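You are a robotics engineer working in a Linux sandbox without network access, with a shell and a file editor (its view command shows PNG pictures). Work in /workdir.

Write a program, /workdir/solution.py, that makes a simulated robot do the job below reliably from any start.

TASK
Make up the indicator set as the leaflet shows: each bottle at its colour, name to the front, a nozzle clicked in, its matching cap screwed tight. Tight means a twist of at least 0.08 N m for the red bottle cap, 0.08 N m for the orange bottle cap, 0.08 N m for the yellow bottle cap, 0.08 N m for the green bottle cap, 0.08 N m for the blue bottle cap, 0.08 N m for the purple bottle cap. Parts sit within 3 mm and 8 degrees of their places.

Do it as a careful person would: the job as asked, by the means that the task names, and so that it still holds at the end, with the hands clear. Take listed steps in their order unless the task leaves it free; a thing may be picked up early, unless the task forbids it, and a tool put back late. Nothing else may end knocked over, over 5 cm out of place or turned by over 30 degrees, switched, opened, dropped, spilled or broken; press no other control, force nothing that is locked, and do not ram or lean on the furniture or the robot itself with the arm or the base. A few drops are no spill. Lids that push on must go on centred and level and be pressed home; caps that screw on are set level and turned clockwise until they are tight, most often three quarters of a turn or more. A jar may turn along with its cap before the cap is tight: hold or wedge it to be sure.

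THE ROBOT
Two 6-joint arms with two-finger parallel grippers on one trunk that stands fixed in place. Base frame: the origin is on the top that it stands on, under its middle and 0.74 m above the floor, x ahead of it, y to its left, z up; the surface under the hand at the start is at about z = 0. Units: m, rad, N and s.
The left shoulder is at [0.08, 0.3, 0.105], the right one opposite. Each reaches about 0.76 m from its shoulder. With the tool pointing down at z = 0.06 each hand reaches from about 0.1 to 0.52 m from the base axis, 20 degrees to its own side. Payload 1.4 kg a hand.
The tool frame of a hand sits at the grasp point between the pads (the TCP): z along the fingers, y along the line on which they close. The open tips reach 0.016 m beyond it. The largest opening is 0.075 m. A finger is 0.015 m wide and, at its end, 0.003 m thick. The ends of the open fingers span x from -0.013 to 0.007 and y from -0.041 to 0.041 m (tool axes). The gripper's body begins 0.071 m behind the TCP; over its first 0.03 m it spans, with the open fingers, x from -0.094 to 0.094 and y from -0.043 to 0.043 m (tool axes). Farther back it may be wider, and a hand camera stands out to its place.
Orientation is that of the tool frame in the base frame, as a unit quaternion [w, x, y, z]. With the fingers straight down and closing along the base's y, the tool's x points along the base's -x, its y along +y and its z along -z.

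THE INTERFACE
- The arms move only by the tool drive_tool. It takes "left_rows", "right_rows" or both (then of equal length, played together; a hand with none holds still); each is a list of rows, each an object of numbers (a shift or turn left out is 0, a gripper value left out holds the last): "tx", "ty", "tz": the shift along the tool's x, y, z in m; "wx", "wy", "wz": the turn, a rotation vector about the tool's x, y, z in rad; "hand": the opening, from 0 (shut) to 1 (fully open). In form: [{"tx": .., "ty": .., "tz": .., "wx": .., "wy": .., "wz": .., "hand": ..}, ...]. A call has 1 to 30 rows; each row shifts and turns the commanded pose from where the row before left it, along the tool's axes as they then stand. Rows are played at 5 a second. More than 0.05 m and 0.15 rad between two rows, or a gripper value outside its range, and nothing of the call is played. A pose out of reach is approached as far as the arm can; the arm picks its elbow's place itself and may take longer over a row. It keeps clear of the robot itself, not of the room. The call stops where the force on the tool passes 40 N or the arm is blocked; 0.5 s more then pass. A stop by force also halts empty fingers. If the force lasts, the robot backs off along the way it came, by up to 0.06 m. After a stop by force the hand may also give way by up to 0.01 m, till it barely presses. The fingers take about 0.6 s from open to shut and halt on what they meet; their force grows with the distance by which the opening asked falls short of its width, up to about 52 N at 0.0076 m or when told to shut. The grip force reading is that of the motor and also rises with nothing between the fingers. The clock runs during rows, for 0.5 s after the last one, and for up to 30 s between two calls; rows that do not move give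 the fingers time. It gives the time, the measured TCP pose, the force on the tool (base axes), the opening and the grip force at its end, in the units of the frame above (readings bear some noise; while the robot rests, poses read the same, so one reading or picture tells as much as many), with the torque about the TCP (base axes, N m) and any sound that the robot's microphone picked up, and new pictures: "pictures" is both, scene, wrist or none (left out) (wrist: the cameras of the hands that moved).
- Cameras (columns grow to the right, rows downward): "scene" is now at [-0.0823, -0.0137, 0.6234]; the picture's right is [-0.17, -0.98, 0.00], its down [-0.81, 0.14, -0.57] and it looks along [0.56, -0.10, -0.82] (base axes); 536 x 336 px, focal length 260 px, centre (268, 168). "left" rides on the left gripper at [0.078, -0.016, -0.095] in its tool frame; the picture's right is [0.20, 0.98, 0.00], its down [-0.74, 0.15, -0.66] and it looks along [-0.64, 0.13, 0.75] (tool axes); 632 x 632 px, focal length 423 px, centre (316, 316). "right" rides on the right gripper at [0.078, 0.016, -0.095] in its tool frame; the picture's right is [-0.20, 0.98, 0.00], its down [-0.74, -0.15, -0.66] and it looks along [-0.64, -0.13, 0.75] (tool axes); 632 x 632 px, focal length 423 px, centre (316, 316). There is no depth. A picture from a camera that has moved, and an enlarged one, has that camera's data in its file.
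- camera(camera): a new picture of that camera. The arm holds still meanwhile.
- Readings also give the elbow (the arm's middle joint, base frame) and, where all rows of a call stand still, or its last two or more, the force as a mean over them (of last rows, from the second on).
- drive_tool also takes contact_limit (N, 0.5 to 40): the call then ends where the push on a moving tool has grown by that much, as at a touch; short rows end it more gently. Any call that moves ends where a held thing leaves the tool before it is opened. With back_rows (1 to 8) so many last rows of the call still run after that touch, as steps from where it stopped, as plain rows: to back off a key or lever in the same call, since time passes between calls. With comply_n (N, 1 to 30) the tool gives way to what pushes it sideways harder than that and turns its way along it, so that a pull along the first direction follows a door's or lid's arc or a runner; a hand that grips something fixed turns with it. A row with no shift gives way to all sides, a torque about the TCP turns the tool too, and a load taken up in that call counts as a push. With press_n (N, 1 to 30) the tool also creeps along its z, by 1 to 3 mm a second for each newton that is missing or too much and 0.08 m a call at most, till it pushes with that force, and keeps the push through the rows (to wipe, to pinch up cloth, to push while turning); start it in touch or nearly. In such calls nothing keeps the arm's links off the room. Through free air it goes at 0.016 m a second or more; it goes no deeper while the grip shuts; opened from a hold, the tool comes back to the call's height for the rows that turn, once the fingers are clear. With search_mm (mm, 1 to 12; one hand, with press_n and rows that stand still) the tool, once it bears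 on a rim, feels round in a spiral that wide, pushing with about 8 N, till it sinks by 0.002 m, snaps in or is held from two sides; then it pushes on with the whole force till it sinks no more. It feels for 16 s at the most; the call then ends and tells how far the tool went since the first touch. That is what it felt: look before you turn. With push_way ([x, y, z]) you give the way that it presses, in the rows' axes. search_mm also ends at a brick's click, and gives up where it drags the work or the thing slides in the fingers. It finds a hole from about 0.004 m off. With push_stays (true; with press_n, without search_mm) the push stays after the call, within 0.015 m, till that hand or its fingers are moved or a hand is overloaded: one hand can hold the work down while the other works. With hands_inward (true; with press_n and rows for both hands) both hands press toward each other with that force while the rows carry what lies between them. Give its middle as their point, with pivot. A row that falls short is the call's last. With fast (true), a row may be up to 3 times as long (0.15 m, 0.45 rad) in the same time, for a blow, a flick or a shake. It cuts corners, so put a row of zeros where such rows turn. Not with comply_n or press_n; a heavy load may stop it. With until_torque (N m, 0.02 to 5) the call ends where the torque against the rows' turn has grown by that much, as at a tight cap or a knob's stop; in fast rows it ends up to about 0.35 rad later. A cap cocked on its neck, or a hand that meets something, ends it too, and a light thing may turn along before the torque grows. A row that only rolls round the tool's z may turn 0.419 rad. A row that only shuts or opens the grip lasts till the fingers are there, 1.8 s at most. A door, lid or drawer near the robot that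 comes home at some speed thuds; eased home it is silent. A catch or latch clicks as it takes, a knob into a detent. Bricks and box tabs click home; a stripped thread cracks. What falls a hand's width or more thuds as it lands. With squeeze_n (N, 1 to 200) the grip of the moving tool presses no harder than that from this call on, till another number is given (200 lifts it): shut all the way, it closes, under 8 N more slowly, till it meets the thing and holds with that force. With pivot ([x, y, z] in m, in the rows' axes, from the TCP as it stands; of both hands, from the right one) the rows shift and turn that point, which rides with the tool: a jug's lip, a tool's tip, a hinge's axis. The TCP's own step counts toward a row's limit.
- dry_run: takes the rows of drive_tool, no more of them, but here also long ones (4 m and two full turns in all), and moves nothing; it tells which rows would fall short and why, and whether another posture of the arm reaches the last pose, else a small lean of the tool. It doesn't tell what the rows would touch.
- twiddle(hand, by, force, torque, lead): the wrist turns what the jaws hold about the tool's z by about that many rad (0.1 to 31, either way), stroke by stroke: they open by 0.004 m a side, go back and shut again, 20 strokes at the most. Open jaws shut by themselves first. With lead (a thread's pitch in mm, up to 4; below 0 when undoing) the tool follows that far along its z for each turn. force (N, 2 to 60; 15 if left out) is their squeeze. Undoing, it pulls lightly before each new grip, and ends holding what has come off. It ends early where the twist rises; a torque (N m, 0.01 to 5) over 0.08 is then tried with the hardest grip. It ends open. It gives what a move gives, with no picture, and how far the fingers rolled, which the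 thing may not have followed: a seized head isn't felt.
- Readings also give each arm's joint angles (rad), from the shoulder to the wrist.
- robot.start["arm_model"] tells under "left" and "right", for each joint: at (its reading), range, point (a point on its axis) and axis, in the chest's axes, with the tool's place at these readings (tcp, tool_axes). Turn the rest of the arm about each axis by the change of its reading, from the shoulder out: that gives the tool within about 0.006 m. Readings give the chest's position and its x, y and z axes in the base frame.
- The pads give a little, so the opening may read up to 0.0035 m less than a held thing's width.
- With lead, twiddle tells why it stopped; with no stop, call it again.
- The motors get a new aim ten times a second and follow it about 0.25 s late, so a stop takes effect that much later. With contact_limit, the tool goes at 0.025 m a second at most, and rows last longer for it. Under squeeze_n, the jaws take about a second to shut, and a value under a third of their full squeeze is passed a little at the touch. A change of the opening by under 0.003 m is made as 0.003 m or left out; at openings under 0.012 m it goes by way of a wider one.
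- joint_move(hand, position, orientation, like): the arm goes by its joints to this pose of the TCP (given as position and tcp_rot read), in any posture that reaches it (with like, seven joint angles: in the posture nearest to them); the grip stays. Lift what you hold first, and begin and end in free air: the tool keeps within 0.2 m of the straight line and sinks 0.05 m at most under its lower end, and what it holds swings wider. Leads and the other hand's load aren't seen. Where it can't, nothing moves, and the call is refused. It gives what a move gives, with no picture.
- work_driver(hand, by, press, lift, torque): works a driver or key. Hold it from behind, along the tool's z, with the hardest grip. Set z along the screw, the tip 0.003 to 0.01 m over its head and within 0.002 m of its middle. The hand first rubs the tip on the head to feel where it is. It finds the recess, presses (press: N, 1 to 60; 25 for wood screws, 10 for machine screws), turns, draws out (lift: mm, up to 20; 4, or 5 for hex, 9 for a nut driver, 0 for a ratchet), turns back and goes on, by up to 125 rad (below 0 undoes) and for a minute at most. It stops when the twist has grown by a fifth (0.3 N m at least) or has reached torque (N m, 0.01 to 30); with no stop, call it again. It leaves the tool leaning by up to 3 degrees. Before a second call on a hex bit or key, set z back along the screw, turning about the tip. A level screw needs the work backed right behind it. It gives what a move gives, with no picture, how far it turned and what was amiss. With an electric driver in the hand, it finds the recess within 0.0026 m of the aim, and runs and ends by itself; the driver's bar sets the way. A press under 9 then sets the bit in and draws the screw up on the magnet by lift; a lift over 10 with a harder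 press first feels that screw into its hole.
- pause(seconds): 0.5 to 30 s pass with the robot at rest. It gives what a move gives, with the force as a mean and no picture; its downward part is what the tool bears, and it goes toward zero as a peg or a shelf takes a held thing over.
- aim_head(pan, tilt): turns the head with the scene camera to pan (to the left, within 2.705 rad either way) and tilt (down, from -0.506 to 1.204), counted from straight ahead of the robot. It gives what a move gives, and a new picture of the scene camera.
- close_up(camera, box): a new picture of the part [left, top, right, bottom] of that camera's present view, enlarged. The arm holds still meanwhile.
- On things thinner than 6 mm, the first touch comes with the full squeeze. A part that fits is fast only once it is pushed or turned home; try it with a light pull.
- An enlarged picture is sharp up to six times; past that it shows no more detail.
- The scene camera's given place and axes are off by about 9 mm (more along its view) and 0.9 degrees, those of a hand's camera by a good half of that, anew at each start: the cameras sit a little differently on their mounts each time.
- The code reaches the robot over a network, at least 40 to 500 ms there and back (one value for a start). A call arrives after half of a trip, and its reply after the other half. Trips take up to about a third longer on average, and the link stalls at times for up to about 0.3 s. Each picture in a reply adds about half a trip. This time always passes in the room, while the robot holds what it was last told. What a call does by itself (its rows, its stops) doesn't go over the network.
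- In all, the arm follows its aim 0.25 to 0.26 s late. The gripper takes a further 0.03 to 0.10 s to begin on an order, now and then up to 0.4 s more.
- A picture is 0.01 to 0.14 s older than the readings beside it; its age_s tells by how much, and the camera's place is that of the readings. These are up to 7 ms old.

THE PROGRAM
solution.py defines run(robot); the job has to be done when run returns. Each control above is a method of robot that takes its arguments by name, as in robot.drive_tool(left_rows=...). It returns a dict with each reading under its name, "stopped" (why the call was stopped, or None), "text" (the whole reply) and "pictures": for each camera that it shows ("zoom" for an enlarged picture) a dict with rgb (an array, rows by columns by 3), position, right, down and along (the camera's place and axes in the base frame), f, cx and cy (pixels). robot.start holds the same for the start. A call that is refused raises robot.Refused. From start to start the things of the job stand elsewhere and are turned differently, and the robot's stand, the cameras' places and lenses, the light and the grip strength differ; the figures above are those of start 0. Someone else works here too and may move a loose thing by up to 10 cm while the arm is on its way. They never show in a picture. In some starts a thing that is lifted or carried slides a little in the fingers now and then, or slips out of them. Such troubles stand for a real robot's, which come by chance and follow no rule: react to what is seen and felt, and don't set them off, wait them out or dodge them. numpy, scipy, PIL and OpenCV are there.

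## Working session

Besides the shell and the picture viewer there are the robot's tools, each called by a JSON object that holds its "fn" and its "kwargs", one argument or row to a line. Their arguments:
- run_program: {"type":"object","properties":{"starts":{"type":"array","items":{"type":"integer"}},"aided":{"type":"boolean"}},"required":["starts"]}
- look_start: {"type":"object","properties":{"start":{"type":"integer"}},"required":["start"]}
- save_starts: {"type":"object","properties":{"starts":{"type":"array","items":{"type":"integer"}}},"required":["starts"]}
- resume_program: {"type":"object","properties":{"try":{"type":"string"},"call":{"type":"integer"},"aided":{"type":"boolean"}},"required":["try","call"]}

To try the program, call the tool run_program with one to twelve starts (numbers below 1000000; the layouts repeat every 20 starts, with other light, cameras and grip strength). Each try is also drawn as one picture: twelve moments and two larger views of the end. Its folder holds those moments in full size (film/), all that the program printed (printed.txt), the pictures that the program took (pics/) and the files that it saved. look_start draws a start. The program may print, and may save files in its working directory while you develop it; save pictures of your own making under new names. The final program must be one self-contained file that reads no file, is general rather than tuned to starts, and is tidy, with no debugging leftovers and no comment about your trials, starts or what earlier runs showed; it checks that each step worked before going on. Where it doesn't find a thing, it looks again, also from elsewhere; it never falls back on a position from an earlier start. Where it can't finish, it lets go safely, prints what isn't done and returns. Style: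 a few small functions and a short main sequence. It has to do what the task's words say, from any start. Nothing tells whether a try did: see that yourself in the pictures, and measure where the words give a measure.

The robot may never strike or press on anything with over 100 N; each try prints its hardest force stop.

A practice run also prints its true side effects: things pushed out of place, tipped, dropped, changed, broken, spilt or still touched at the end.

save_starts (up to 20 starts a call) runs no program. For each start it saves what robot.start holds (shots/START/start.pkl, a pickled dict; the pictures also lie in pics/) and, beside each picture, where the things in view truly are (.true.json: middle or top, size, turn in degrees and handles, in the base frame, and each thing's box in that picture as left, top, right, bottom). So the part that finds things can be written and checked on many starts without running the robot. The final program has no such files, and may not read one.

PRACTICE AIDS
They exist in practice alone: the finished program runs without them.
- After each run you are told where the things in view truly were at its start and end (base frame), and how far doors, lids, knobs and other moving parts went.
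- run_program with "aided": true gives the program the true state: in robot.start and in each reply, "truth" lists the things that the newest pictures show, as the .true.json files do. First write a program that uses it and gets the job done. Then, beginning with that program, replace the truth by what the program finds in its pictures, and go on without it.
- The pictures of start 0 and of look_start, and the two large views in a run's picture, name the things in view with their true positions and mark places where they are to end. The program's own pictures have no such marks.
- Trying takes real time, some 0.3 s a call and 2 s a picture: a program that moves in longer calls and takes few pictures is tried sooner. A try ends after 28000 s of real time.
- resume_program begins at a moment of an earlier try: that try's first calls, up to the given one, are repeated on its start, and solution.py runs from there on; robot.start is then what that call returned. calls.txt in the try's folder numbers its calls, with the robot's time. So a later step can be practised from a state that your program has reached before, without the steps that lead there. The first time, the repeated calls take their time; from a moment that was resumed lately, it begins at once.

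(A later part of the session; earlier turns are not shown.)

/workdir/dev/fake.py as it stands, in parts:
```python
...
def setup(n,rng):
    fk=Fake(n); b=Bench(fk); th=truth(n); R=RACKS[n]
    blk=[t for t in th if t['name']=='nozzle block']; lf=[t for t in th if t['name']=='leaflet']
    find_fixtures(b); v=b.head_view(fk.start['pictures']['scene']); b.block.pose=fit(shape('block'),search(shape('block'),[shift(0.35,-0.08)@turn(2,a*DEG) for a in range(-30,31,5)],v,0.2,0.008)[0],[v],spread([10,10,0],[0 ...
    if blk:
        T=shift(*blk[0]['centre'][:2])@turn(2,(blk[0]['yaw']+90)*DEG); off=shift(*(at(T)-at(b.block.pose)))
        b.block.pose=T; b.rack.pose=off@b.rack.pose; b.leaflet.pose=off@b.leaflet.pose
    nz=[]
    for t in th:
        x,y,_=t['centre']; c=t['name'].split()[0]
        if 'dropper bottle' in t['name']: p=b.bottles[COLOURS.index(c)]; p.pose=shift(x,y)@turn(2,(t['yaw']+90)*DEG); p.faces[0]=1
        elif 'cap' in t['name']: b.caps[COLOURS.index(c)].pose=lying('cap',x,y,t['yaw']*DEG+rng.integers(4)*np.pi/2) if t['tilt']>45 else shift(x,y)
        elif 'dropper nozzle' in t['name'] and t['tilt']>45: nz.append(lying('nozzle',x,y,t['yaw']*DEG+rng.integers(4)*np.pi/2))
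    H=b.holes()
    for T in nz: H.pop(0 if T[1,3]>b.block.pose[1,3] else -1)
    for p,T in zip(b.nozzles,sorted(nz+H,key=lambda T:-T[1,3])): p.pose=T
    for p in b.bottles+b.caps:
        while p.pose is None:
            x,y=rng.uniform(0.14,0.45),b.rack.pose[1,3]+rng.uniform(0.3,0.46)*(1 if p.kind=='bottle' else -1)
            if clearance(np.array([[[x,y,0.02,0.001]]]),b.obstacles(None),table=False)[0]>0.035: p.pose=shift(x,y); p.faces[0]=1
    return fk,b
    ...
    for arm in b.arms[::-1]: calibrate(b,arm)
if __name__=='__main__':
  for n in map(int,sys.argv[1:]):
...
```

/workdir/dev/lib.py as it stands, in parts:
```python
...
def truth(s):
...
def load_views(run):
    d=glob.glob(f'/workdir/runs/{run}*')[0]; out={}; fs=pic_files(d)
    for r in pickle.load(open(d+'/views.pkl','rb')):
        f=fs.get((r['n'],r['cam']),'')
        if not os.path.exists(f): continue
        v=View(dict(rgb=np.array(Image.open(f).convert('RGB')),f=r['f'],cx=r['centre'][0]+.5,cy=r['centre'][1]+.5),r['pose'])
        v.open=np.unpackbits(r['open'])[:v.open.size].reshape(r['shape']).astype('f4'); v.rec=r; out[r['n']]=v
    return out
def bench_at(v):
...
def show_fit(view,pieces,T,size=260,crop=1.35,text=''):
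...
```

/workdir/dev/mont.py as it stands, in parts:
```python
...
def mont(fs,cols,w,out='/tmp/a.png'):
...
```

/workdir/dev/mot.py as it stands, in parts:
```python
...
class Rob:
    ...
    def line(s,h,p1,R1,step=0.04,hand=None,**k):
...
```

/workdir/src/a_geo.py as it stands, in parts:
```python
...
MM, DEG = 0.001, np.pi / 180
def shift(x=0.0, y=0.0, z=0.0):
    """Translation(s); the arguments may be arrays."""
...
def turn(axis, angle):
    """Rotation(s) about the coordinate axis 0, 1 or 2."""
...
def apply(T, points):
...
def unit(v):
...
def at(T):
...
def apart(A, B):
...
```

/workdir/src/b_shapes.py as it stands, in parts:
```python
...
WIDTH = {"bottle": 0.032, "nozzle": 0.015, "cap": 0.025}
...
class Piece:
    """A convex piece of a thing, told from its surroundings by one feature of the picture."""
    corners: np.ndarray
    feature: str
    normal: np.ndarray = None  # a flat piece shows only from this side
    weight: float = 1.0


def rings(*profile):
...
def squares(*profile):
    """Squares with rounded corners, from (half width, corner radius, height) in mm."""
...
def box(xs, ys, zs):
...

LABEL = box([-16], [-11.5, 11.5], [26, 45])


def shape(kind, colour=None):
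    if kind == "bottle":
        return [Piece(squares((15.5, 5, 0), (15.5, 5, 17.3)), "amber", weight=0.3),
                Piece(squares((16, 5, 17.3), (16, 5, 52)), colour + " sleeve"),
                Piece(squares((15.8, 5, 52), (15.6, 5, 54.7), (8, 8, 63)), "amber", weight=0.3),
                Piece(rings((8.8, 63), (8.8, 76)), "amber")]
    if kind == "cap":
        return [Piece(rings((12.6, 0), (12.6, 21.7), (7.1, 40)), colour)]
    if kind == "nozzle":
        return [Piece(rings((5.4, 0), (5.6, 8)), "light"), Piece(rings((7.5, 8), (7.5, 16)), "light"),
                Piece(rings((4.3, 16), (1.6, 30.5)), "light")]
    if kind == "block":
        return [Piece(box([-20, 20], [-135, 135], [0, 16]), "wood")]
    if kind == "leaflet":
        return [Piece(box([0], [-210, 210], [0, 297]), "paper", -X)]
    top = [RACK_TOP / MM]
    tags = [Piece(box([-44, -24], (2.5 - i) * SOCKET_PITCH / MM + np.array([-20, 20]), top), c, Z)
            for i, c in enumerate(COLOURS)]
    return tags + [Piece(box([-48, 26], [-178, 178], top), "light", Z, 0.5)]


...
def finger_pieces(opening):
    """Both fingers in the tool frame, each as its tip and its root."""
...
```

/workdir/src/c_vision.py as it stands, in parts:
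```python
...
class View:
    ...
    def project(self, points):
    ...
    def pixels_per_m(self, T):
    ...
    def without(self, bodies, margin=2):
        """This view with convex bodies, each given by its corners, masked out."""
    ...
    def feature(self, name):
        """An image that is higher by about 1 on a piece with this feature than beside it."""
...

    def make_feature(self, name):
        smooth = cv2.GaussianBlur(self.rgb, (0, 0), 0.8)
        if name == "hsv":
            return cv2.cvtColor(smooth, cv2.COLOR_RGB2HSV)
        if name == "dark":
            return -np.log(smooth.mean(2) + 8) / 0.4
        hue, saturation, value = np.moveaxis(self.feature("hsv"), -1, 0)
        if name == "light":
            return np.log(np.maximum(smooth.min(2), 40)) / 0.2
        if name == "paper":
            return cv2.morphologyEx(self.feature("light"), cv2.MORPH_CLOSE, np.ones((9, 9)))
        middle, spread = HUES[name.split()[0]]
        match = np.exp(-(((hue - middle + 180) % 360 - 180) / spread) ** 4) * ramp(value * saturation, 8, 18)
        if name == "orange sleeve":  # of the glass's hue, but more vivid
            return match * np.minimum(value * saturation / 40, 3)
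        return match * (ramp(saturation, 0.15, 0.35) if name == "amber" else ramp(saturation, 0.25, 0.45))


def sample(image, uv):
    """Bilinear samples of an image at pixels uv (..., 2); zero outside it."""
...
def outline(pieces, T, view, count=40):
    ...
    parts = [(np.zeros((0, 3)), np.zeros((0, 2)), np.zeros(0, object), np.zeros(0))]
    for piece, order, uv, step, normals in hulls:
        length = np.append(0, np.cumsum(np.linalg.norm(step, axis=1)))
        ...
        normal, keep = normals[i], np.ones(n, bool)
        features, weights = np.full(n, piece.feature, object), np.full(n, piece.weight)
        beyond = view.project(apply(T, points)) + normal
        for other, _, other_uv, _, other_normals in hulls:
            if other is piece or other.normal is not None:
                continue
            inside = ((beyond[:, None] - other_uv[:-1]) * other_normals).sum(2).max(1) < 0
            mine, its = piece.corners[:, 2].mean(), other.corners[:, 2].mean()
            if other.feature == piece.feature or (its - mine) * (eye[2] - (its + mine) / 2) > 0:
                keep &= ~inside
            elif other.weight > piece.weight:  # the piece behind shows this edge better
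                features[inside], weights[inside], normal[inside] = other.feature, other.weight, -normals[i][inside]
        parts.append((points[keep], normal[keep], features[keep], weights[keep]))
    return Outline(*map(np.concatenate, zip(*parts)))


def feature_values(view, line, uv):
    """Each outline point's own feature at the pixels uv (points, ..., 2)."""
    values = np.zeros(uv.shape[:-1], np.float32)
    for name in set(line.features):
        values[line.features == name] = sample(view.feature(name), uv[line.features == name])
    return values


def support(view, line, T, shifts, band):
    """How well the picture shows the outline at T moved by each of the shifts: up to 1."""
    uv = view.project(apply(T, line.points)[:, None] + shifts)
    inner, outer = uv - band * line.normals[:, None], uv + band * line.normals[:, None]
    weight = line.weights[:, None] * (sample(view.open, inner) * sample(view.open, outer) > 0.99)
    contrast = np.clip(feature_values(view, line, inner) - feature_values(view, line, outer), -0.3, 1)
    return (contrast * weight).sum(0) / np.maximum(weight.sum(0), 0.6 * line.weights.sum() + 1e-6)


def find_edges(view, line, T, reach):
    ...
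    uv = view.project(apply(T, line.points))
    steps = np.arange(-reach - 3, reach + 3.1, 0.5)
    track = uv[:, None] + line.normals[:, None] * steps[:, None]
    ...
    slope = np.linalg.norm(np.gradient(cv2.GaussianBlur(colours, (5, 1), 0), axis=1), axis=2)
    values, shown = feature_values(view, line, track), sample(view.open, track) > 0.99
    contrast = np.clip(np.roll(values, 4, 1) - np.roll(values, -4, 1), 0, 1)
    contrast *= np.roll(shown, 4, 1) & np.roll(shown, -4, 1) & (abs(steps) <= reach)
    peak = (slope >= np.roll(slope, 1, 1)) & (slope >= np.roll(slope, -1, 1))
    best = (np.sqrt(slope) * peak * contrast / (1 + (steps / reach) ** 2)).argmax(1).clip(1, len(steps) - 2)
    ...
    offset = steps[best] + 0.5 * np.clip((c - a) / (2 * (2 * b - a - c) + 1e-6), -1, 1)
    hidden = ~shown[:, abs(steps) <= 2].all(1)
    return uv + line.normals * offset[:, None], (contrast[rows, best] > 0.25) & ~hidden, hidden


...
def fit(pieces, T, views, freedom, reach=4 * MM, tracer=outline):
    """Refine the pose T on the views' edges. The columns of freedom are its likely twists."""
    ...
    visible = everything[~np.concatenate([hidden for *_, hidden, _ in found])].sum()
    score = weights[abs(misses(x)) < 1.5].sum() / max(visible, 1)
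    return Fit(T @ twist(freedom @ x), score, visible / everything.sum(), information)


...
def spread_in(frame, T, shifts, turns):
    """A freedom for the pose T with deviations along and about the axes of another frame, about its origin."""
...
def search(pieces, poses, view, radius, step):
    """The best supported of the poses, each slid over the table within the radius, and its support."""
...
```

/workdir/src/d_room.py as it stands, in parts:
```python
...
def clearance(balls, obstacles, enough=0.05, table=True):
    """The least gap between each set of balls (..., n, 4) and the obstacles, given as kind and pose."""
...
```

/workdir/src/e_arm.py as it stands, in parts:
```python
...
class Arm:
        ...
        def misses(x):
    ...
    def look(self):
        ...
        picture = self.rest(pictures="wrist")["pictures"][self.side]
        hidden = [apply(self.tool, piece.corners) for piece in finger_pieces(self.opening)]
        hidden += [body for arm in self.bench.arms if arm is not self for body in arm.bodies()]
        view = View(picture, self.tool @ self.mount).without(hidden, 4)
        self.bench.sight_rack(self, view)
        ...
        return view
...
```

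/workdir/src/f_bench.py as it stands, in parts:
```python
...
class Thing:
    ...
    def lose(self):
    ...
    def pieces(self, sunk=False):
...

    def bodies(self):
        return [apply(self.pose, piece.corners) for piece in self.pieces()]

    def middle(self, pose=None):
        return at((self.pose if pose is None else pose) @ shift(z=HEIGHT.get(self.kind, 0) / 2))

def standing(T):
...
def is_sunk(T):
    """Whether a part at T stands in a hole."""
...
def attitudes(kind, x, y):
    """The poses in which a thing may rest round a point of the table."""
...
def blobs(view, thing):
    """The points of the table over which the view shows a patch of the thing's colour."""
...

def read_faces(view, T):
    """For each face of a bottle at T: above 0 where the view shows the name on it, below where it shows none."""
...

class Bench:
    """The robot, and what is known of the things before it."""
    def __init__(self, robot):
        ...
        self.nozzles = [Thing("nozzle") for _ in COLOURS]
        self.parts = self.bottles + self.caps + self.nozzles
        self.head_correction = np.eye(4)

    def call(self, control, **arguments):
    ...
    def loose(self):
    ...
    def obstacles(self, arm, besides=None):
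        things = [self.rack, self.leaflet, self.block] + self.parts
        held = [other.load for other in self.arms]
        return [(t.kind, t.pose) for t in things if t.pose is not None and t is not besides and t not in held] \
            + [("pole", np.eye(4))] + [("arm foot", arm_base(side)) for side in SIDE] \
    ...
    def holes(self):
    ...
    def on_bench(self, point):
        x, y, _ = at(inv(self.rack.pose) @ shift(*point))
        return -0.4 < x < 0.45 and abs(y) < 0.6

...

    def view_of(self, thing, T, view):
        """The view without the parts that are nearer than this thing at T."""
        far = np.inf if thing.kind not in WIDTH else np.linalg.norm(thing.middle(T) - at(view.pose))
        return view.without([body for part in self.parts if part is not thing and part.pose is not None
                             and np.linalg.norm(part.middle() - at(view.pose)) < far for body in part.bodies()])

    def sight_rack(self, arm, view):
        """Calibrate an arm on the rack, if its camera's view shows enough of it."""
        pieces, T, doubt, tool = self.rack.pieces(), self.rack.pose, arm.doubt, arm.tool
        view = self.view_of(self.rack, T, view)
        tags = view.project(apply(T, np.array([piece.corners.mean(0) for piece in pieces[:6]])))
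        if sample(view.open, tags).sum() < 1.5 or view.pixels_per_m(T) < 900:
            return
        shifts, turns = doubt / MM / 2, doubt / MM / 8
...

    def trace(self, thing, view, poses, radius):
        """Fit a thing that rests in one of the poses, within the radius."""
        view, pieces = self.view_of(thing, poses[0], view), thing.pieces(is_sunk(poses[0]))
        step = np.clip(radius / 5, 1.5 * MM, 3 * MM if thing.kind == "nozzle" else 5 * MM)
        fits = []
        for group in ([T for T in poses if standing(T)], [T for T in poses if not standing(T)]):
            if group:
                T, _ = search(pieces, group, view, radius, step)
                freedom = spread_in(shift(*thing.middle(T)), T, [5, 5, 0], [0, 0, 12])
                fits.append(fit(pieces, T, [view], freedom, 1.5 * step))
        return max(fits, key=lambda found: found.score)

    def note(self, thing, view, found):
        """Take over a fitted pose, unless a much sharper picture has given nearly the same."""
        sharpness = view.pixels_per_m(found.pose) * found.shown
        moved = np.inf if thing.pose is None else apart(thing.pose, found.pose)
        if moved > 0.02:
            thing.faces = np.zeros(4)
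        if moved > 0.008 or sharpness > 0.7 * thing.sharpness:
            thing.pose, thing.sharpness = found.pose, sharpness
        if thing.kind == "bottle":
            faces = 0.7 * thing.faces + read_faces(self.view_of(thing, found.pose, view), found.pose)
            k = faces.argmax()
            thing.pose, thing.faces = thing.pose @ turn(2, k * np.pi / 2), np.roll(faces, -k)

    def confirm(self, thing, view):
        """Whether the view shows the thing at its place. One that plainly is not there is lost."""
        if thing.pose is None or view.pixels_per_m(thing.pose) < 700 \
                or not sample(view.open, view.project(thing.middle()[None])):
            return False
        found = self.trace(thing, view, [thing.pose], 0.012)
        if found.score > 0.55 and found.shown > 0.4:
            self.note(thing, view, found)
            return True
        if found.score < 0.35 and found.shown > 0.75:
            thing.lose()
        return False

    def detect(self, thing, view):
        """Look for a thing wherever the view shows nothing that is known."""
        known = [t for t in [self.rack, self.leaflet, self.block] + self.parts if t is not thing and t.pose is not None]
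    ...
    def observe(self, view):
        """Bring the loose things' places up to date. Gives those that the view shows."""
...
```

```bash
cd /workdir && cat >> dev/lib.py <<'E'
def layout_run(n): return glob.glob(f'/workdir/runs/01[567]_start{n}')[0]
def layout(n):
    th = {(t['name'], tuple(t['centre'])): t for t in truth(n)}
    st, rs = pickle.load(open(layout_run(n) + '/replies.pkl', 'rb'))
    for r in [st] + [r[3] for r in rs]:
        for t in r.get('truth', []):
            if not any(k[0] == t['name'] and np.linalg.norm(np.subtract(k[1], t['centre'])) < 0.01 for k in th): th[t['name'], tuple(t['centre'])] = t
    return list(th.values())
E
cat > /tmp/s.py <<'E'
exec(open('/workdir/dev/lib.py').read())
out={}
for n in range(20):
    th=layout(n); out[n]=th
    print(n,[sum(k in t['name'] for t in th) for k in ('dropper bottle','cap','dropper nozzle','block','leaflet')],[t['name'] for t in th if not any(k in t['name'] for k in ('dropper','cap','block','leaflet'))], [(t['tilt']) for t in th if 'dropper nozzle' in t['name'] and t['tilt']])
pickle.dump(out,open('/workdir/dev/layouts.pkl','wb'))
print(out[19][-1], [t for t in out[19] if 'nozzle' in t['name'] and t['tilt']][0])
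E
python3 /tmp/s.py; ls runs/015_start0/pics | head -30 | tr '\n' ' '
```

```text
0 [6, 6, 6, 1, 1] [] []
1 [6, 6, 6, 1, 1] ['blue test lead'] [90]
2 [6, 6, 6, 1, 1] ['blue test lead'] [90]
3 [6, 6, 6, 1, 1] [] [90]
4 [6, 6, 6, 0, 1] [] [90, 90]
5 [6, 6, 6, 1, 1] ['blue test lead'] [90]
6 [6, 6, 6, 1, 1] ['blue test lead'] [90]
7 [6, 6, 6, 1, 1] [] [90]
8 [6, 6, 6, 1, 1] [] [90]
9 [6, 6, 6, 1, 1] [] []
10 [6, 6, 6, 1, 1] [] [90, 90]
11 [6, 6, 6, 1, 1] ['blue test lead'] []
12 [6, 6, 6, 0, 1] [] []
13 [6, 6, 6, 1, 1] [] [90]
14 [6, 6, 6, 1, 1] [] [90]
15 [6, 6, 6, 1, 1] ['blue test lead'] [90]
16 [6, 5, 6, 1, 1] [] []
17 [6, 6, 6, 1, 1] [] [90]
18 [6, 6, 6, 1, 1] ['blue test lead'] [90]
19 [6, 6, 6, 0, 0] [] [90, 90]
{'name': 'green bottle cap', 'centre': [0.301, -0.465, 0.02], 'size': [0.025, 0.025, 0.04], 'yaw': -112.0, 'tilt': 0, 'foot_top_z': [0.0, 0.04]} {'name': 'dropper nozzle', 'centre': [0.346, 0.111, 0.008], 'size': [0.015, 0.015, 0.031], 'yaw': 149.0, 'tilt': 90, 'foot_top_z': [0.0, 0.015]}
000_left.json 000_left.png 000_right.json 000_right.png 000_scene.json 000_scene.png 005_zoom.json 005_zoom.png 007_zoom.json 007_zoom.png 008_zoom.json 008_zoom.png 009_zoom.json 009_zoom.png 010_zoom.json 010_zoom.png 011_zoom.json 011_zoom.png 012_left.json 012_left.png 013_right.json 013_right.png 016_scene.json 016_scene.png 019_scene.json 019_scene.png 
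```

```bash
cd /workdir && cat > dev/det.py <<'E'
"""det.py [layouts]: the detector on the zoomed scene pictures of each layout."""
exec(open('/workdir/dev/lib.py').read())
LAY=pickle.load(open('/workdir/dev/layouts.pkl','rb'))
def fresh(n):
    vs=load_views(os.path.basename(layout_run(n))+'/')
    zs=[v for v in vs.values() if v.rec['cam']=='zoom'][:6]
    return bench_at(zs[0]),zs,vs
def name(t): return {'bottle':f'{t.colour} dropper bottle','cap':f'{t.colour} bottle cap','nozzle':'dropper nozzle','block':'nozzle block'}[t.kind]
def compare(b,n):
    found=[t for t in [b.block]+b.parts if t.pose is not None]
    near=lambda t,off:min((x for x in LAY[n] if x['name']==name(t)),key=lambda x:np.linalg.norm(x['centre'][:2]-t.middle()[:2]-off),default=None)
    off=np.median([near(t,0)['centre'][:2]-t.middle()[:2] for t in found if near(t,0)],0); bad=[];errs=[];hit=[]
    for t in found:
        x=near(t,off)
        if x is None: continue
        e=np.linalg.norm(x['centre'][:2]-t.middle()[:2]-off); errs.append(e)
        if e>0.014 or (t.kind!='block' and (x['tilt']>45)==standing(t.pose)): bad.append(f"{t}@{(t.middle()*1e3).round().astype(int)}{'' if standing(t.pose) else 'lying'} e{e*1e3:.0f}")
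        else: hit.append(id(x))
    miss=[x for x in LAY[n] if id(x) not in hit and any(k in x['name'] for k in('dropper','cap','block'))]
    return off,bad,miss,errs
if __name__=='__main__':
  tiles=[]
  for n in map(int,sys.argv[1:] or range(20)):
    b,zs,vs=fresh(n); t0=time.time()
    for v in zs: b.observe(v)
    off,bad,miss,errs=compare(b,n); m=[]
    for x in miss:
        p=np.array(x['centre'])-[*off,0]
        for v in zs:
            uv=v.project(p[None])
            if sample(v.open,uv)>0.99 and (uv>12).all() and (uv<np.array(v.open.shape[::-1])-12).all():
                k=0.055*v.pixels_per_m(shift(*p)); im=cv2.warpAffine(v.rgb.astype('u1'),np.array([[80/k,0,80-80/k*uv[0,0]],[0,80/k,80-80/k*uv[0,1]]]),(160,160),flags=cv2.INTER_CUBIC)
                cv2.putText(im,f"{n} {x['name'][:3]} {x['name'].split()[-1]}",(2,154),0,0.4,(255,255,255),1); tiles.append(im); m.append(x['name'].replace('dropper ','').replace('bottle cap','cap')); break
    print(n,'med %.1f'%(np.median(errs)*1e3),'false',bad,'missed',m,'hidden',len(miss)-len(m),'%.0fs'%(time.time()-t0),flush=True)
  if tiles: mont(tiles,8,160)
E
sed -i "s#d=glob.glob(f'/workdir/runs/{run}\*')\[0\]#d=glob.glob(f'/workdir/runs/{run}*')[0] if run[-1]!='/' else '/workdir/runs/'+run[:-1]#" dev/lib.py
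python3 - <<'E'
s=open('/workdir/src/f_bench.py').read()
s=s.replace('''    def bodies(self):
        return [apply(self.pose, piece.corners) for piece in self.pieces()]
''','''    def bodies(self):
        if self.kind == "rack":
            return [apply(self.pose, box([-50, 28], [-198, 198], [0, 22]))]
        return [apply(self.pose, piece.corners) for piece in self.pieces()]
''')
open('/workdir/src/f_bench.py','w').write(s)
E
python3 dev/det.py
```

```text
0 med 0.9 false [] missed ['red bottle', 'orange cap'] hidden 4 4s
1 med 1.1 false [] missed ['yellow bottle'] hidden 3 4s
2 med 1.9 false [] missed ['blue cap'] hidden 3 3s
3 med 2.5 false ['orange cap@[407 113  12]lying e578'] missed ['green bottle'] hidden 4 4s
4 med 1.3 false [] missed ['blue bottle', 'orange cap'] hidden 2 4s
5 med 3.4 false [] missed ['yellow bottle', 'green bottle', 'blue bottle'] hidden 1 5s
6 med 2.1 false [] missed ['orange cap', 'blue cap'] hidden 2 4s
7 med 0.8 false [] missed [] hidden 3 3s
8 med 4.3 false [] missed ['nozzle block'] hidden 4 4s
9 med 2.2 false [] missed ['purple bottle'] hidden 4 3s
10 med 4.4 false ['nozzle@[-20 -12   8]lying e352'] missed ['nozzle'] hidden 3 4s
11 med 3.9 false [] missed ['purple bottle', 'yellow bottle'] hidden 1 3s
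12 med 3.0 false ['green cap@[313 378  12]lying e828'] missed ['green bottle', 'blue bottle', 'green cap'] hidden 1 5s
13 med 0.6 false [] missed [] hidden 4 4s
14 med 1.3 false [] missed ['green cap'] hidden 1 4s
15 med 1.1 false [] missed ['red bottle', 'purple bottle'] hidden 2 3s
16 med 3.6 false [] missed ['green bottle', 'orange cap'] hidden 3 4s
17 med 1.7 false [] missed ['green bottle'] hidden 4 3s
18 med 2.8 false ['green cap@[252 426  12]lying e772'] missed ['purple bottle', 'green cap', 'green bottle'] hidden 1 4s
19 med 1.9 false [] missed ['purple bottle'] hidden 2 5s
```

View /tmp/a.png

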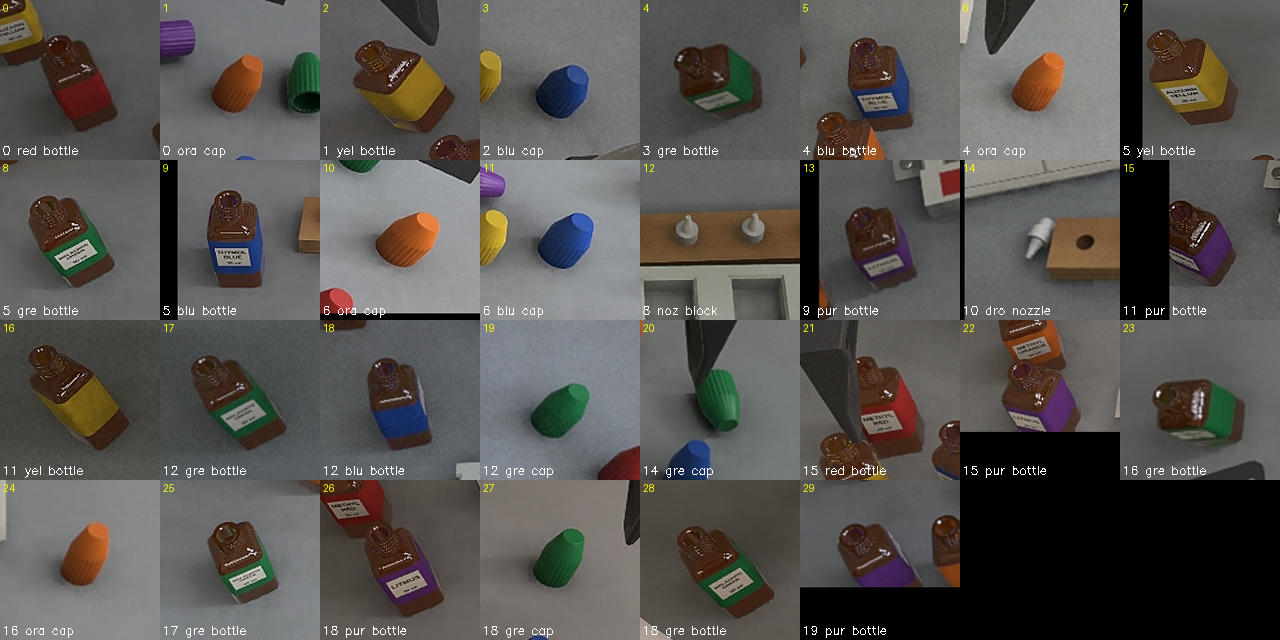

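```bash
cd /workdir && cat > dev/det2.py <<'E'
exec(open('/workdir/dev/det.py').read().split("if __name__")[0])
tiles=[]
for n,nm in [(0,'red dropper'),(1,'yellow dropper'),(3,'green dropper'),(5,'blue dropper'),(5,'green dropper'),(9,'purple dropper'),(11,'yellow dropper'),(12,'blue dropper'),(18,'green dropper'),(0,'orange bottle cap'),(2,'blue bottle cap'),(6,'blue bottle cap'),(16,'orange bottle cap'),(8,'nozzle block'),(4,'orange bottle cap')]:
    b,zs,vs=fresh(n)
    for v in zs: b.observe(v)
    off=compare(b,n)[0]; x=[x for x in LAY[n] if nm in x['name']][0]; t=[t for t in [b.block]+b.parts if name(t)==x['name']][0]; p=np.array(x['centre'])-[*off,0]
    best=None
    for v in zs:
        if sample(v.open,v.project(p[None]))>0.99:
            f=b.trace(t,v,attitudes(t.kind,*p[:2]),0.01)
            if best is None or f.shown>best[0].shown: best=f,v
    f,v=best; tiles.append(show_fit(b.view_of(t,f.pose,v),t.pieces(),f.pose,text=f'{n} {f.score:.2f} {f.shown:.2f} {v.pixels_per_m(f.pose):.0f}'))
mont(tiles,5,260)
E
python3 dev/det2.py
```

```text
(no output)
```

View /tmp/a.png

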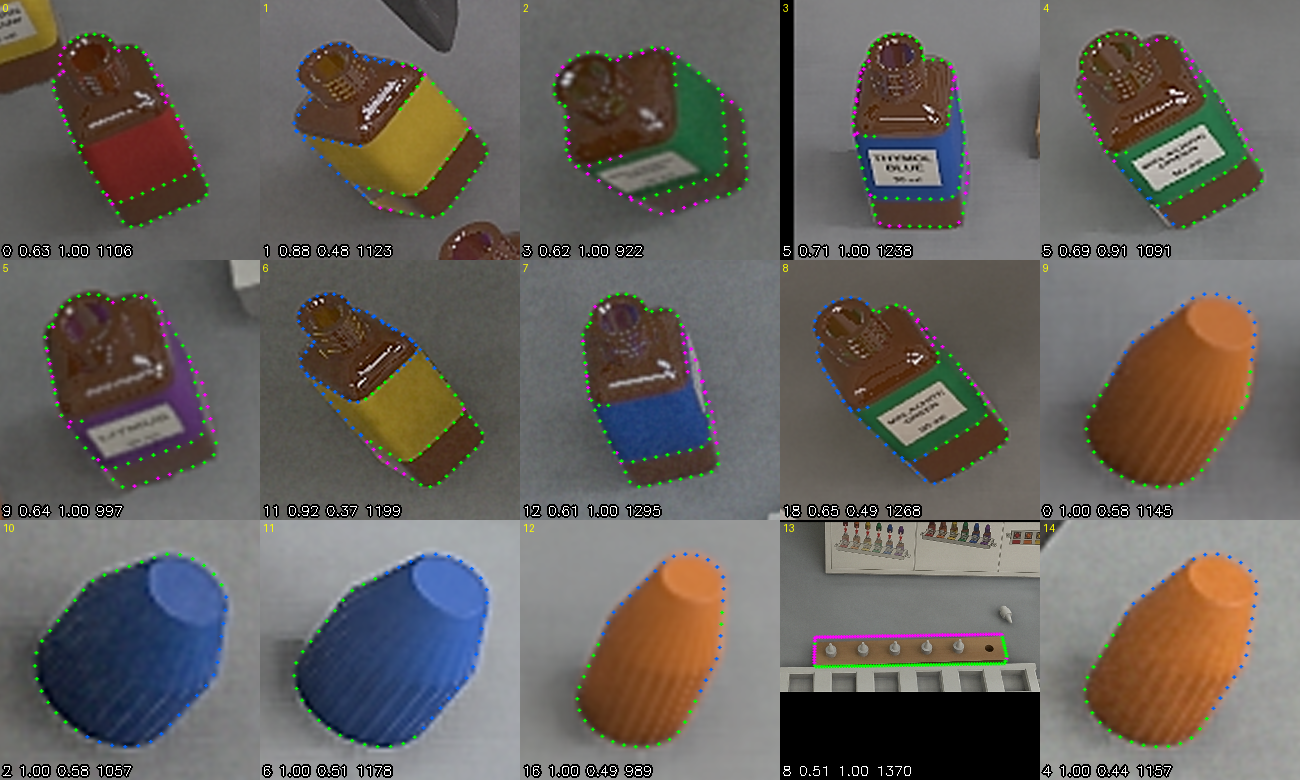

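```bash
cd /workdir && cp -r src /tmp/src_old && python3 - <<'E'
def edit(path, *pairs):
    s = open(path).read()
    for a, b in pairs:
        assert s.count(a) == 1, (path, a, s.count(a))
        s = s.replace(a, b)
    open(path, 'w').write(s)
edit('src/b_shapes.py',
('''    weight: float = 1.0
''', '''    weight: float = 1.0
    rim: str = None  # the feature to go by where the piece's edge is that of the whole thing
'''),
('''LABEL = box([-16], [-11.5, 11.5], [26, 45])


''', ''),
('''        return [Piece(squares((15.5, 5, 0), (15.5, 5, 17.3)), "amber", weight=0.3),
                Piece(squares((16, 5, 17.3), (16, 5, 52)), colour + " sleeve"),
                Piece(squares((15.8, 5, 52), (15.6, 5, 54.7), (8, 8, 63)), "amber", weight=0.3),
                Piece(rings((8.8, 63), (8.8, 76)), "amber")]
''', '''        rim = colour + "|amber"
        return [Piece(squares((15.5, 5, 0), (15.5, 5, 17.3)), "amber", None, 0.4, rim),
                Piece(squares((16, 5, 17.3), (16, 5, 52)), colour + " sleeve", None, 1, rim),
                Piece(squares((15.8, 5, 52), (15.6, 5, 54.7), (8, 8, 63)), "amber", None, 0.4, rim),
                Piece(rings((8.8, 63), (8.8, 76)), "amber", None, 0.9, rim)]
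'''),
('''        return [Piece(rings((5.4, 0), (5.6, 8)), "light"), Piece(rings((7.5, 8), (7.5, 16)), "light"),
                Piece(rings((4.3, 16), (1.6, 30.5)), "light")]
''', '''        return [Piece(rings(*profile), colour or "light")
                for profile in ([(5.4, 0), (5.6, 8)], [(7.5, 8), (7.5, 16)], [(4.3, 16), (1.6, 30.5)])]
'''))
edit('src/c_vision.py',
('''    def make_feature(self, name):
''', '''    def make_feature(self, name):
        if "|" in name:
            return np.maximum(*map(self.feature, name.split("|")))
'''),
('''        if name == "dark":
            return -np.log(smooth.mean(2) + 8) / 0.4
''', '''        if name in ("dark", "shaded"):
            return -np.log(smooth.min(2) + 8) / (0.4 if name == "dark" else 0.2)
'''),
('''np.full(n, piece.feature, object), np.full(n, piece.weight)
        beyond = view.project(apply(T, points)) + normal
''', '''np.full(n, piece.rim or piece.feature, object), np.full(n, piece.weight)
        beyond = view.project(apply(T, points)) + normal * [[[1]], [[4]]]
'''),
('''            inside = ((beyond[:, None] - other_uv[:-1]) * other_normals).sum(2).max(1) < 0
''', '''            inside, well_inside = ((beyond[:, :, None] - other_uv[:-1]) * other_normals).sum(3).max(2) < 0
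'''),
('''                keep &= ~inside
            elif other.weight > piece.weight:  # the piece behind shows this edge better
                features[inside], weights[inside], normal[inside] = other.feature, other.weight, -normals[i][inside]
''', '''                keep &= ~inside
                continue
            keep &= well_inside | ~inside
            plainer = max(piece, other, key=lambda p: p.weight)
            features[inside], weights[inside] = plainer.feature, plainer.weight
            normal[inside] = normals[i][inside] * (1 if plainer is piece else -1)
'''),
('''def feature_values(view, line, uv):
    """Each outline point's own feature at the pixels uv (points, ..., 2)."""
    values = np.zeros(uv.shape[:-1], np.float32)
    for name in set(line.features):
        values[line.features == name] = sample(view.feature(name), uv[line.features == name])
    return values
''', '''def contrasts(view, line, uv, band):
    """How much more of each outline point's feature lies inside the pixels uv (points, n, 2) than outside,
    and whether both sides are open to view. A shaded thing may be lighter or darker than what is behind it."""
    sides = uv + band * np.array([-1, 1])[:, None, None, None] * line.normals[:, None]
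    contrast = np.zeros(uv.shape[:-1], np.float32)
    for name in set(line.features):
        inner, outer = sample(view.feature(name), sides[:, line.features == name])
        contrast[line.features == name] = abs(inner - outer) if name == "shaded" else inner - outer
    return np.clip(contrast, -0.3, 1), (sample(view.open, sides) > 0.99).all(0)
'''),
('''    uv = view.project(apply(T, line.points)[:, None] + shifts)
    inner, outer = uv - band * line.normals[:, None], uv + band * line.normals[:, None]
    weight = line.weights[:, None] * (sample(view.open, inner) * sample(view.open, outer) > 0.99)
    contrast = np.clip(feature_values(view, line, inner) - feature_values(view, line, outer), -0.3, 1)
''', '''    contrast, shown = contrasts(view, line, view.project(apply(T, line.points)[:, None] + shifts), band)
    weight = line.weights[:, None] * shown
'''),
('''    steps = np.arange(-reach - 3, reach + 3.1, 0.5)''', '''    steps = np.arange(-reach - 2, reach + 2.1, 0.5)'''),
('''    values, shown = feature_values(view, line, track), sample(view.open, track) > 0.99
    contrast = np.clip(np.roll(values, 4, 1) - np.roll(values, -4, 1), 0, 1)
    contrast *= np.roll(shown, 4, 1) & np.roll(shown, -4, 1) & (abs(steps) <= reach)
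''', '''    contrast, shown = contrasts(view, line, track, 2)
    contrast = contrast.clip(0) * shown * (abs(steps) <= reach)
'''),
('''    hidden = ~shown[:, abs(steps) <= 2].all(1)''', '''    hidden = ~shown[:, len(steps) // 2]'''),
('''    score = weights[abs(misses(x)) < 1.5].sum() / max(visible, 1)''',
 '''    score = weights[abs(misses(x)) < max(1.5, 0.6 * MM * views[0].pixels_per_m(pose))].sum() / max(visible, 1)'''),
)
edit('src/e_arm.py',
('''        hidden = [apply(self.tool, piece.corners) for piece in finger_pieces(self.opening)]
''', '''        hidden = [apply(self.tool, piece.corners) for piece in finger_pieces(self.opening)]
        hidden.append(apply(self.tool, box([-100, 16], [-55, 55], [-100, -63])))
'''))
s = open('src/f_bench.py').read()
a, b = s.index('def read_faces'), s.index('class Bench')
s = s[:a] + '''def on_faces(view, T, heights):
    """For each face of a bottle at T, the pixels at these heights (mm) that the view shows well."""
    for F in T @ turn(2, np.arange(4) * np.pi / 2):
        points = apply(F, box([-16], np.linspace(-9, 9, 7), heights))
        facing = unit(at(view.pose) - points.mean(0)) @ -F[:3, 0]
        uv = view.project(points)
        yield uv[(sample(view.open, uv) > 0.99) & (facing > max(0.2, 300 / view.pixels_per_m(F)))]


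def read_faces(view, T):
    """For each face of a bottle at T: above 0 where the view shows the name on it, below where it shows none."""
    pale = [sample(view.feature("hsv"), uv)[:, 1] < 0.33 for uv in on_faces(view, T, np.linspace(28, 43, 6))]
    return np.array([np.clip((p.mean() - 0.35) / 0.3, -1, 1) * len(p) / 42 if len(p) > 20 else 0 for p in pale])


def wears(view, T, colour):
    """Whether a bottle at T shows a sleeve of this colour."""
    uv = np.vstack(list(on_faces(view, T, [21, 23, 30, 36, 42, 48])))
    vivid = sample(view.feature("hsv"), uv)[:, 1] > 0.33
    return vivid.sum() > 4 and sample(view.feature(colour), uv[vivid]).mean() > 0.5


''' + s[b:]
a, b = s.index('    def view_of'), s.index('    def sight_rack')
s = s[:a] + '''    def view_of(self, thing, T, view):
        """The view without what stands before this thing at T."""
        eye, middle = at(view.pose), thing.middle(T)
        far = np.linalg.norm(middle - eye) if thing.kind in WIDTH else np.inf
        before = [part for part in self.parts if part.pose is not None and np.linalg.norm(part.middle() - eye) < far]
        ahead = np.array([[[*middle[:2], 0, 0]], [[*(middle + 5 * MM * unit(eye - middle))[:2], 0, 0]]])
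        for slab in (self.rack, self.block):
            if slab.pose is not None and T[2, 3] < 0.02:
                gaps = clearance(ahead, [(slab.kind, slab.pose)], 0.1, table=False)
                before += [slab] * int(0 < gaps[1] < gaps[0])
        return view.without([body for other in before if other is not thing for body in other.bodies()])

''' + s[b:]
a = s.index('    def trace')
s = s[:a] + '''    def trace(self, thing, view, poses, radius):
        """Fit a thing that rests in one of the poses, within the radius."""
        view, pieces = self.view_of(thing, poses[0], view), thing.pieces(is_sunk(poses[0]))
        step = np.clip(radius / 5, 1.5 * MM, 3 * MM if thing.kind == "nozzle" else 5 * MM)
        fits = []
        for group in ([T for T in poses if standing(T)], [T for T in poses if not standing(T)]):
            if group:
                T, _ = search(pieces, group, view, radius, step)
                freedom = spread_in(shift(*thing.middle(T)), T, [5, 5, 0], [0, 0, 12])
                fits.append(fit(pieces, T, [view], freedom, 1.5 * step))
        return max(fits, key=lambda found: found.score)

    def note(self, thing, view, found):
        """Take over a fitted pose, unless a much sharper picture has given nearly the same."""
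        sharpness = view.pixels_per_m(found.pose) * found.shown
        moved = np.inf if thing.pose is None else apart(thing.pose, found.pose)
        if moved > 0.02:
            thing.faces = np.zeros(4)
        if moved > 0.008 or sharpness > 0.7 * thing.sharpness:
            thing.pose, thing.sharpness = found.pose, sharpness
        if thing.kind == "bottle":
            faces = 0.7 * thing.faces + read_faces(self.view_of(thing, found.pose, view), found.pose)
            k = faces.argmax()
            thing.pose, thing.faces = thing.pose @ turn(2, k * np.pi / 2), np.roll(faces, -k)
        for other in self.loose():
            if other.pose is not None and other is not thing and self.block not in (thing, other) \\
                    and np.linalg.norm((other.middle() - thing.middle())[:2]) < WIDTH[thing.kind] * 0.75:
                other.lose()

    def confirm(self, thing, view):
        """Whether the view shows the thing at its place. One that plainly is not there is lost."""
        if thing.pose is None or view.pixels_per_m(thing.pose) < 800 \\
                or not sample(view.open, view.project(thing.middle()[None])):
            return False
        found = self.trace(thing, view, [thing.pose], 0.012)
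        if found.score > 0.6 and found.shown > 0.4:
            self.note(thing, view, found)
            return True
        if found.score < 0.35 and found.shown > 0.8 and view.pixels_per_m(thing.pose) > 0.6 * thing.sharpness:
            thing.lose()
        return False

    def detect(self, thing, view):
        """Look for a thing wherever the view shows nothing known that is as large as it."""
        known = [t for t in self.things if t is not thing and t.pose is not None
                 and (t.placed or WIDTH.get(t.kind, 1) >= WIDTH.get(thing.kind, 1))]
        spots = blobs(view.without([body for t in known for body in t.bodies()], 5), thing)
        radius = {"block": 0.05, "bottle": 0.024}.get(thing.kind, 0.012)
        places = [(attitudes(thing.kind, *spot[:2]), radius) for spot in spots if self.on_bench(spot)
                  and (thing.pose is None or np.linalg.norm(spot - thing.middle()) < 0.15)][:4]
        if thing.kind == "nozzle":
            places[:0] = [([T], 0.004) for T in self.holes() if all(apart(T, t.pose) > 0.012 for t in known)]
        for poses, radius in places:
            if view.pixels_per_m(poses[0]) > 800:
                found = self.trace(thing, view, poses, radius)
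                if found.score > (0.8 if thing.kind == "cap" else 0.68) and found.shown > 0.45 \\
                        and found.score * found.shown > 0.42 \\
                        and (thing.kind != "bottle" or wears(view, found.pose, thing.colour)):
                    thing.lose()
                    self.note(thing, view, found)
                    return True
        return False

    def observe(self, view):
        """Bring the loose things' places up to date. Gives those that the view shows."""
        seen = [thing for thing in self.loose() if self.confirm(thing, view)]
        for thing in self.loose():
            if thing not in seen and (thing.pose is None or thing.kind != "nozzle"):
                if self.detect(thing, view):
                    seen.append(thing)
                elif thing.kind == "nozzle":
                    break
        return [thing for thing in seen if thing.pose is not None]
'''
s = s.replace('''        self.parts = self.bottles + self.caps + self.nozzles
''', '''        self.parts = self.bottles + self.caps + self.nozzles
        self.things = [self.rack, self.leaflet, self.block] + self.parts
''').replace('''        things = [self.rack, self.leaflet, self.block] + self.parts
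        held''', '''        held''').replace("for t in things if t.pose is not None and t is not besides", "for t in self.things if t.pose is not None and t is not besides")
s = s.replace("return -0.4 < x < 0.45 and abs(y) < 0.6", "return point[0] > 0.03 and x < 0.45 and abs(y) < 0.6")
open('src/f_bench.py', 'w').write(s)
E
python3 dev/det.py; python3 - <<'E'
import glob,json
print({(t['tilt'],tuple(t['foot_top_z'])) for f in glob.glob('/workdir/shots/*/pics/*.true.json') for t in json.load(open(f))['things'] if t['name']=='dropper nozzle'})
E
```

```text
0 med 1.0 false [] missed [] hidden 4 4s
1 med 1.1 false [] missed [] hidden 3 3s
2 med 2.1 false [] missed [] hidden 3 3s
3 med 2.5 false [] missed [] hidden 4 4s
4 med 1.4 false [] missed ['orange bottle', 'orange cap'] hidden 2 4s
5 med 4.4 false ['red cap@[467 333  12]lying e758'] missed ['yellow bottle', 'red cap'] hidden 1 3s
6 med 3.0 false ['blue cap@[ 348 -387   12]lying e14'] missed ['blue cap'] hidden 2 3s
7 med 0.8 false [] missed [] hidden 3 3s
8 med 1.4 false [] missed ['orange bottle', 'blue bottle'] hidden 4 5s
9 med 2.4 false [] missed [] hidden 4 3s
10 med 4.7 false [] missed ['nozzle'] hidden 3 4s
11 med 3.6 false [] missed ['yellow bottle'] hidden 1 3s
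12 med 2.8 false [] missed ['green cap'] hidden 1 3s
13 med 0.6 false ['green cap@[ 396 -350   20] e8'] missed ['green cap'] hidden 4 4s
14 med 1.3 false [] missed ['blue bottle'] hidden 1 3s
15 med 1.2 false [] missed ['green bottle'] hidden 2 3s
16 med 3.8 false [] missed ['orange cap'] hidden 3 3s
17 med 1.8 false [] missed [] hidden 4 3s
18 med 2.9 false [] missed ['blue bottle'] hidden 1 3s
19 med 2.1 false [] missed [] hidden 2 4s
{(90, (-0.003, 0.018)), (0, (0.008, 0.039)), (90, (0.0, 0.015))}
```

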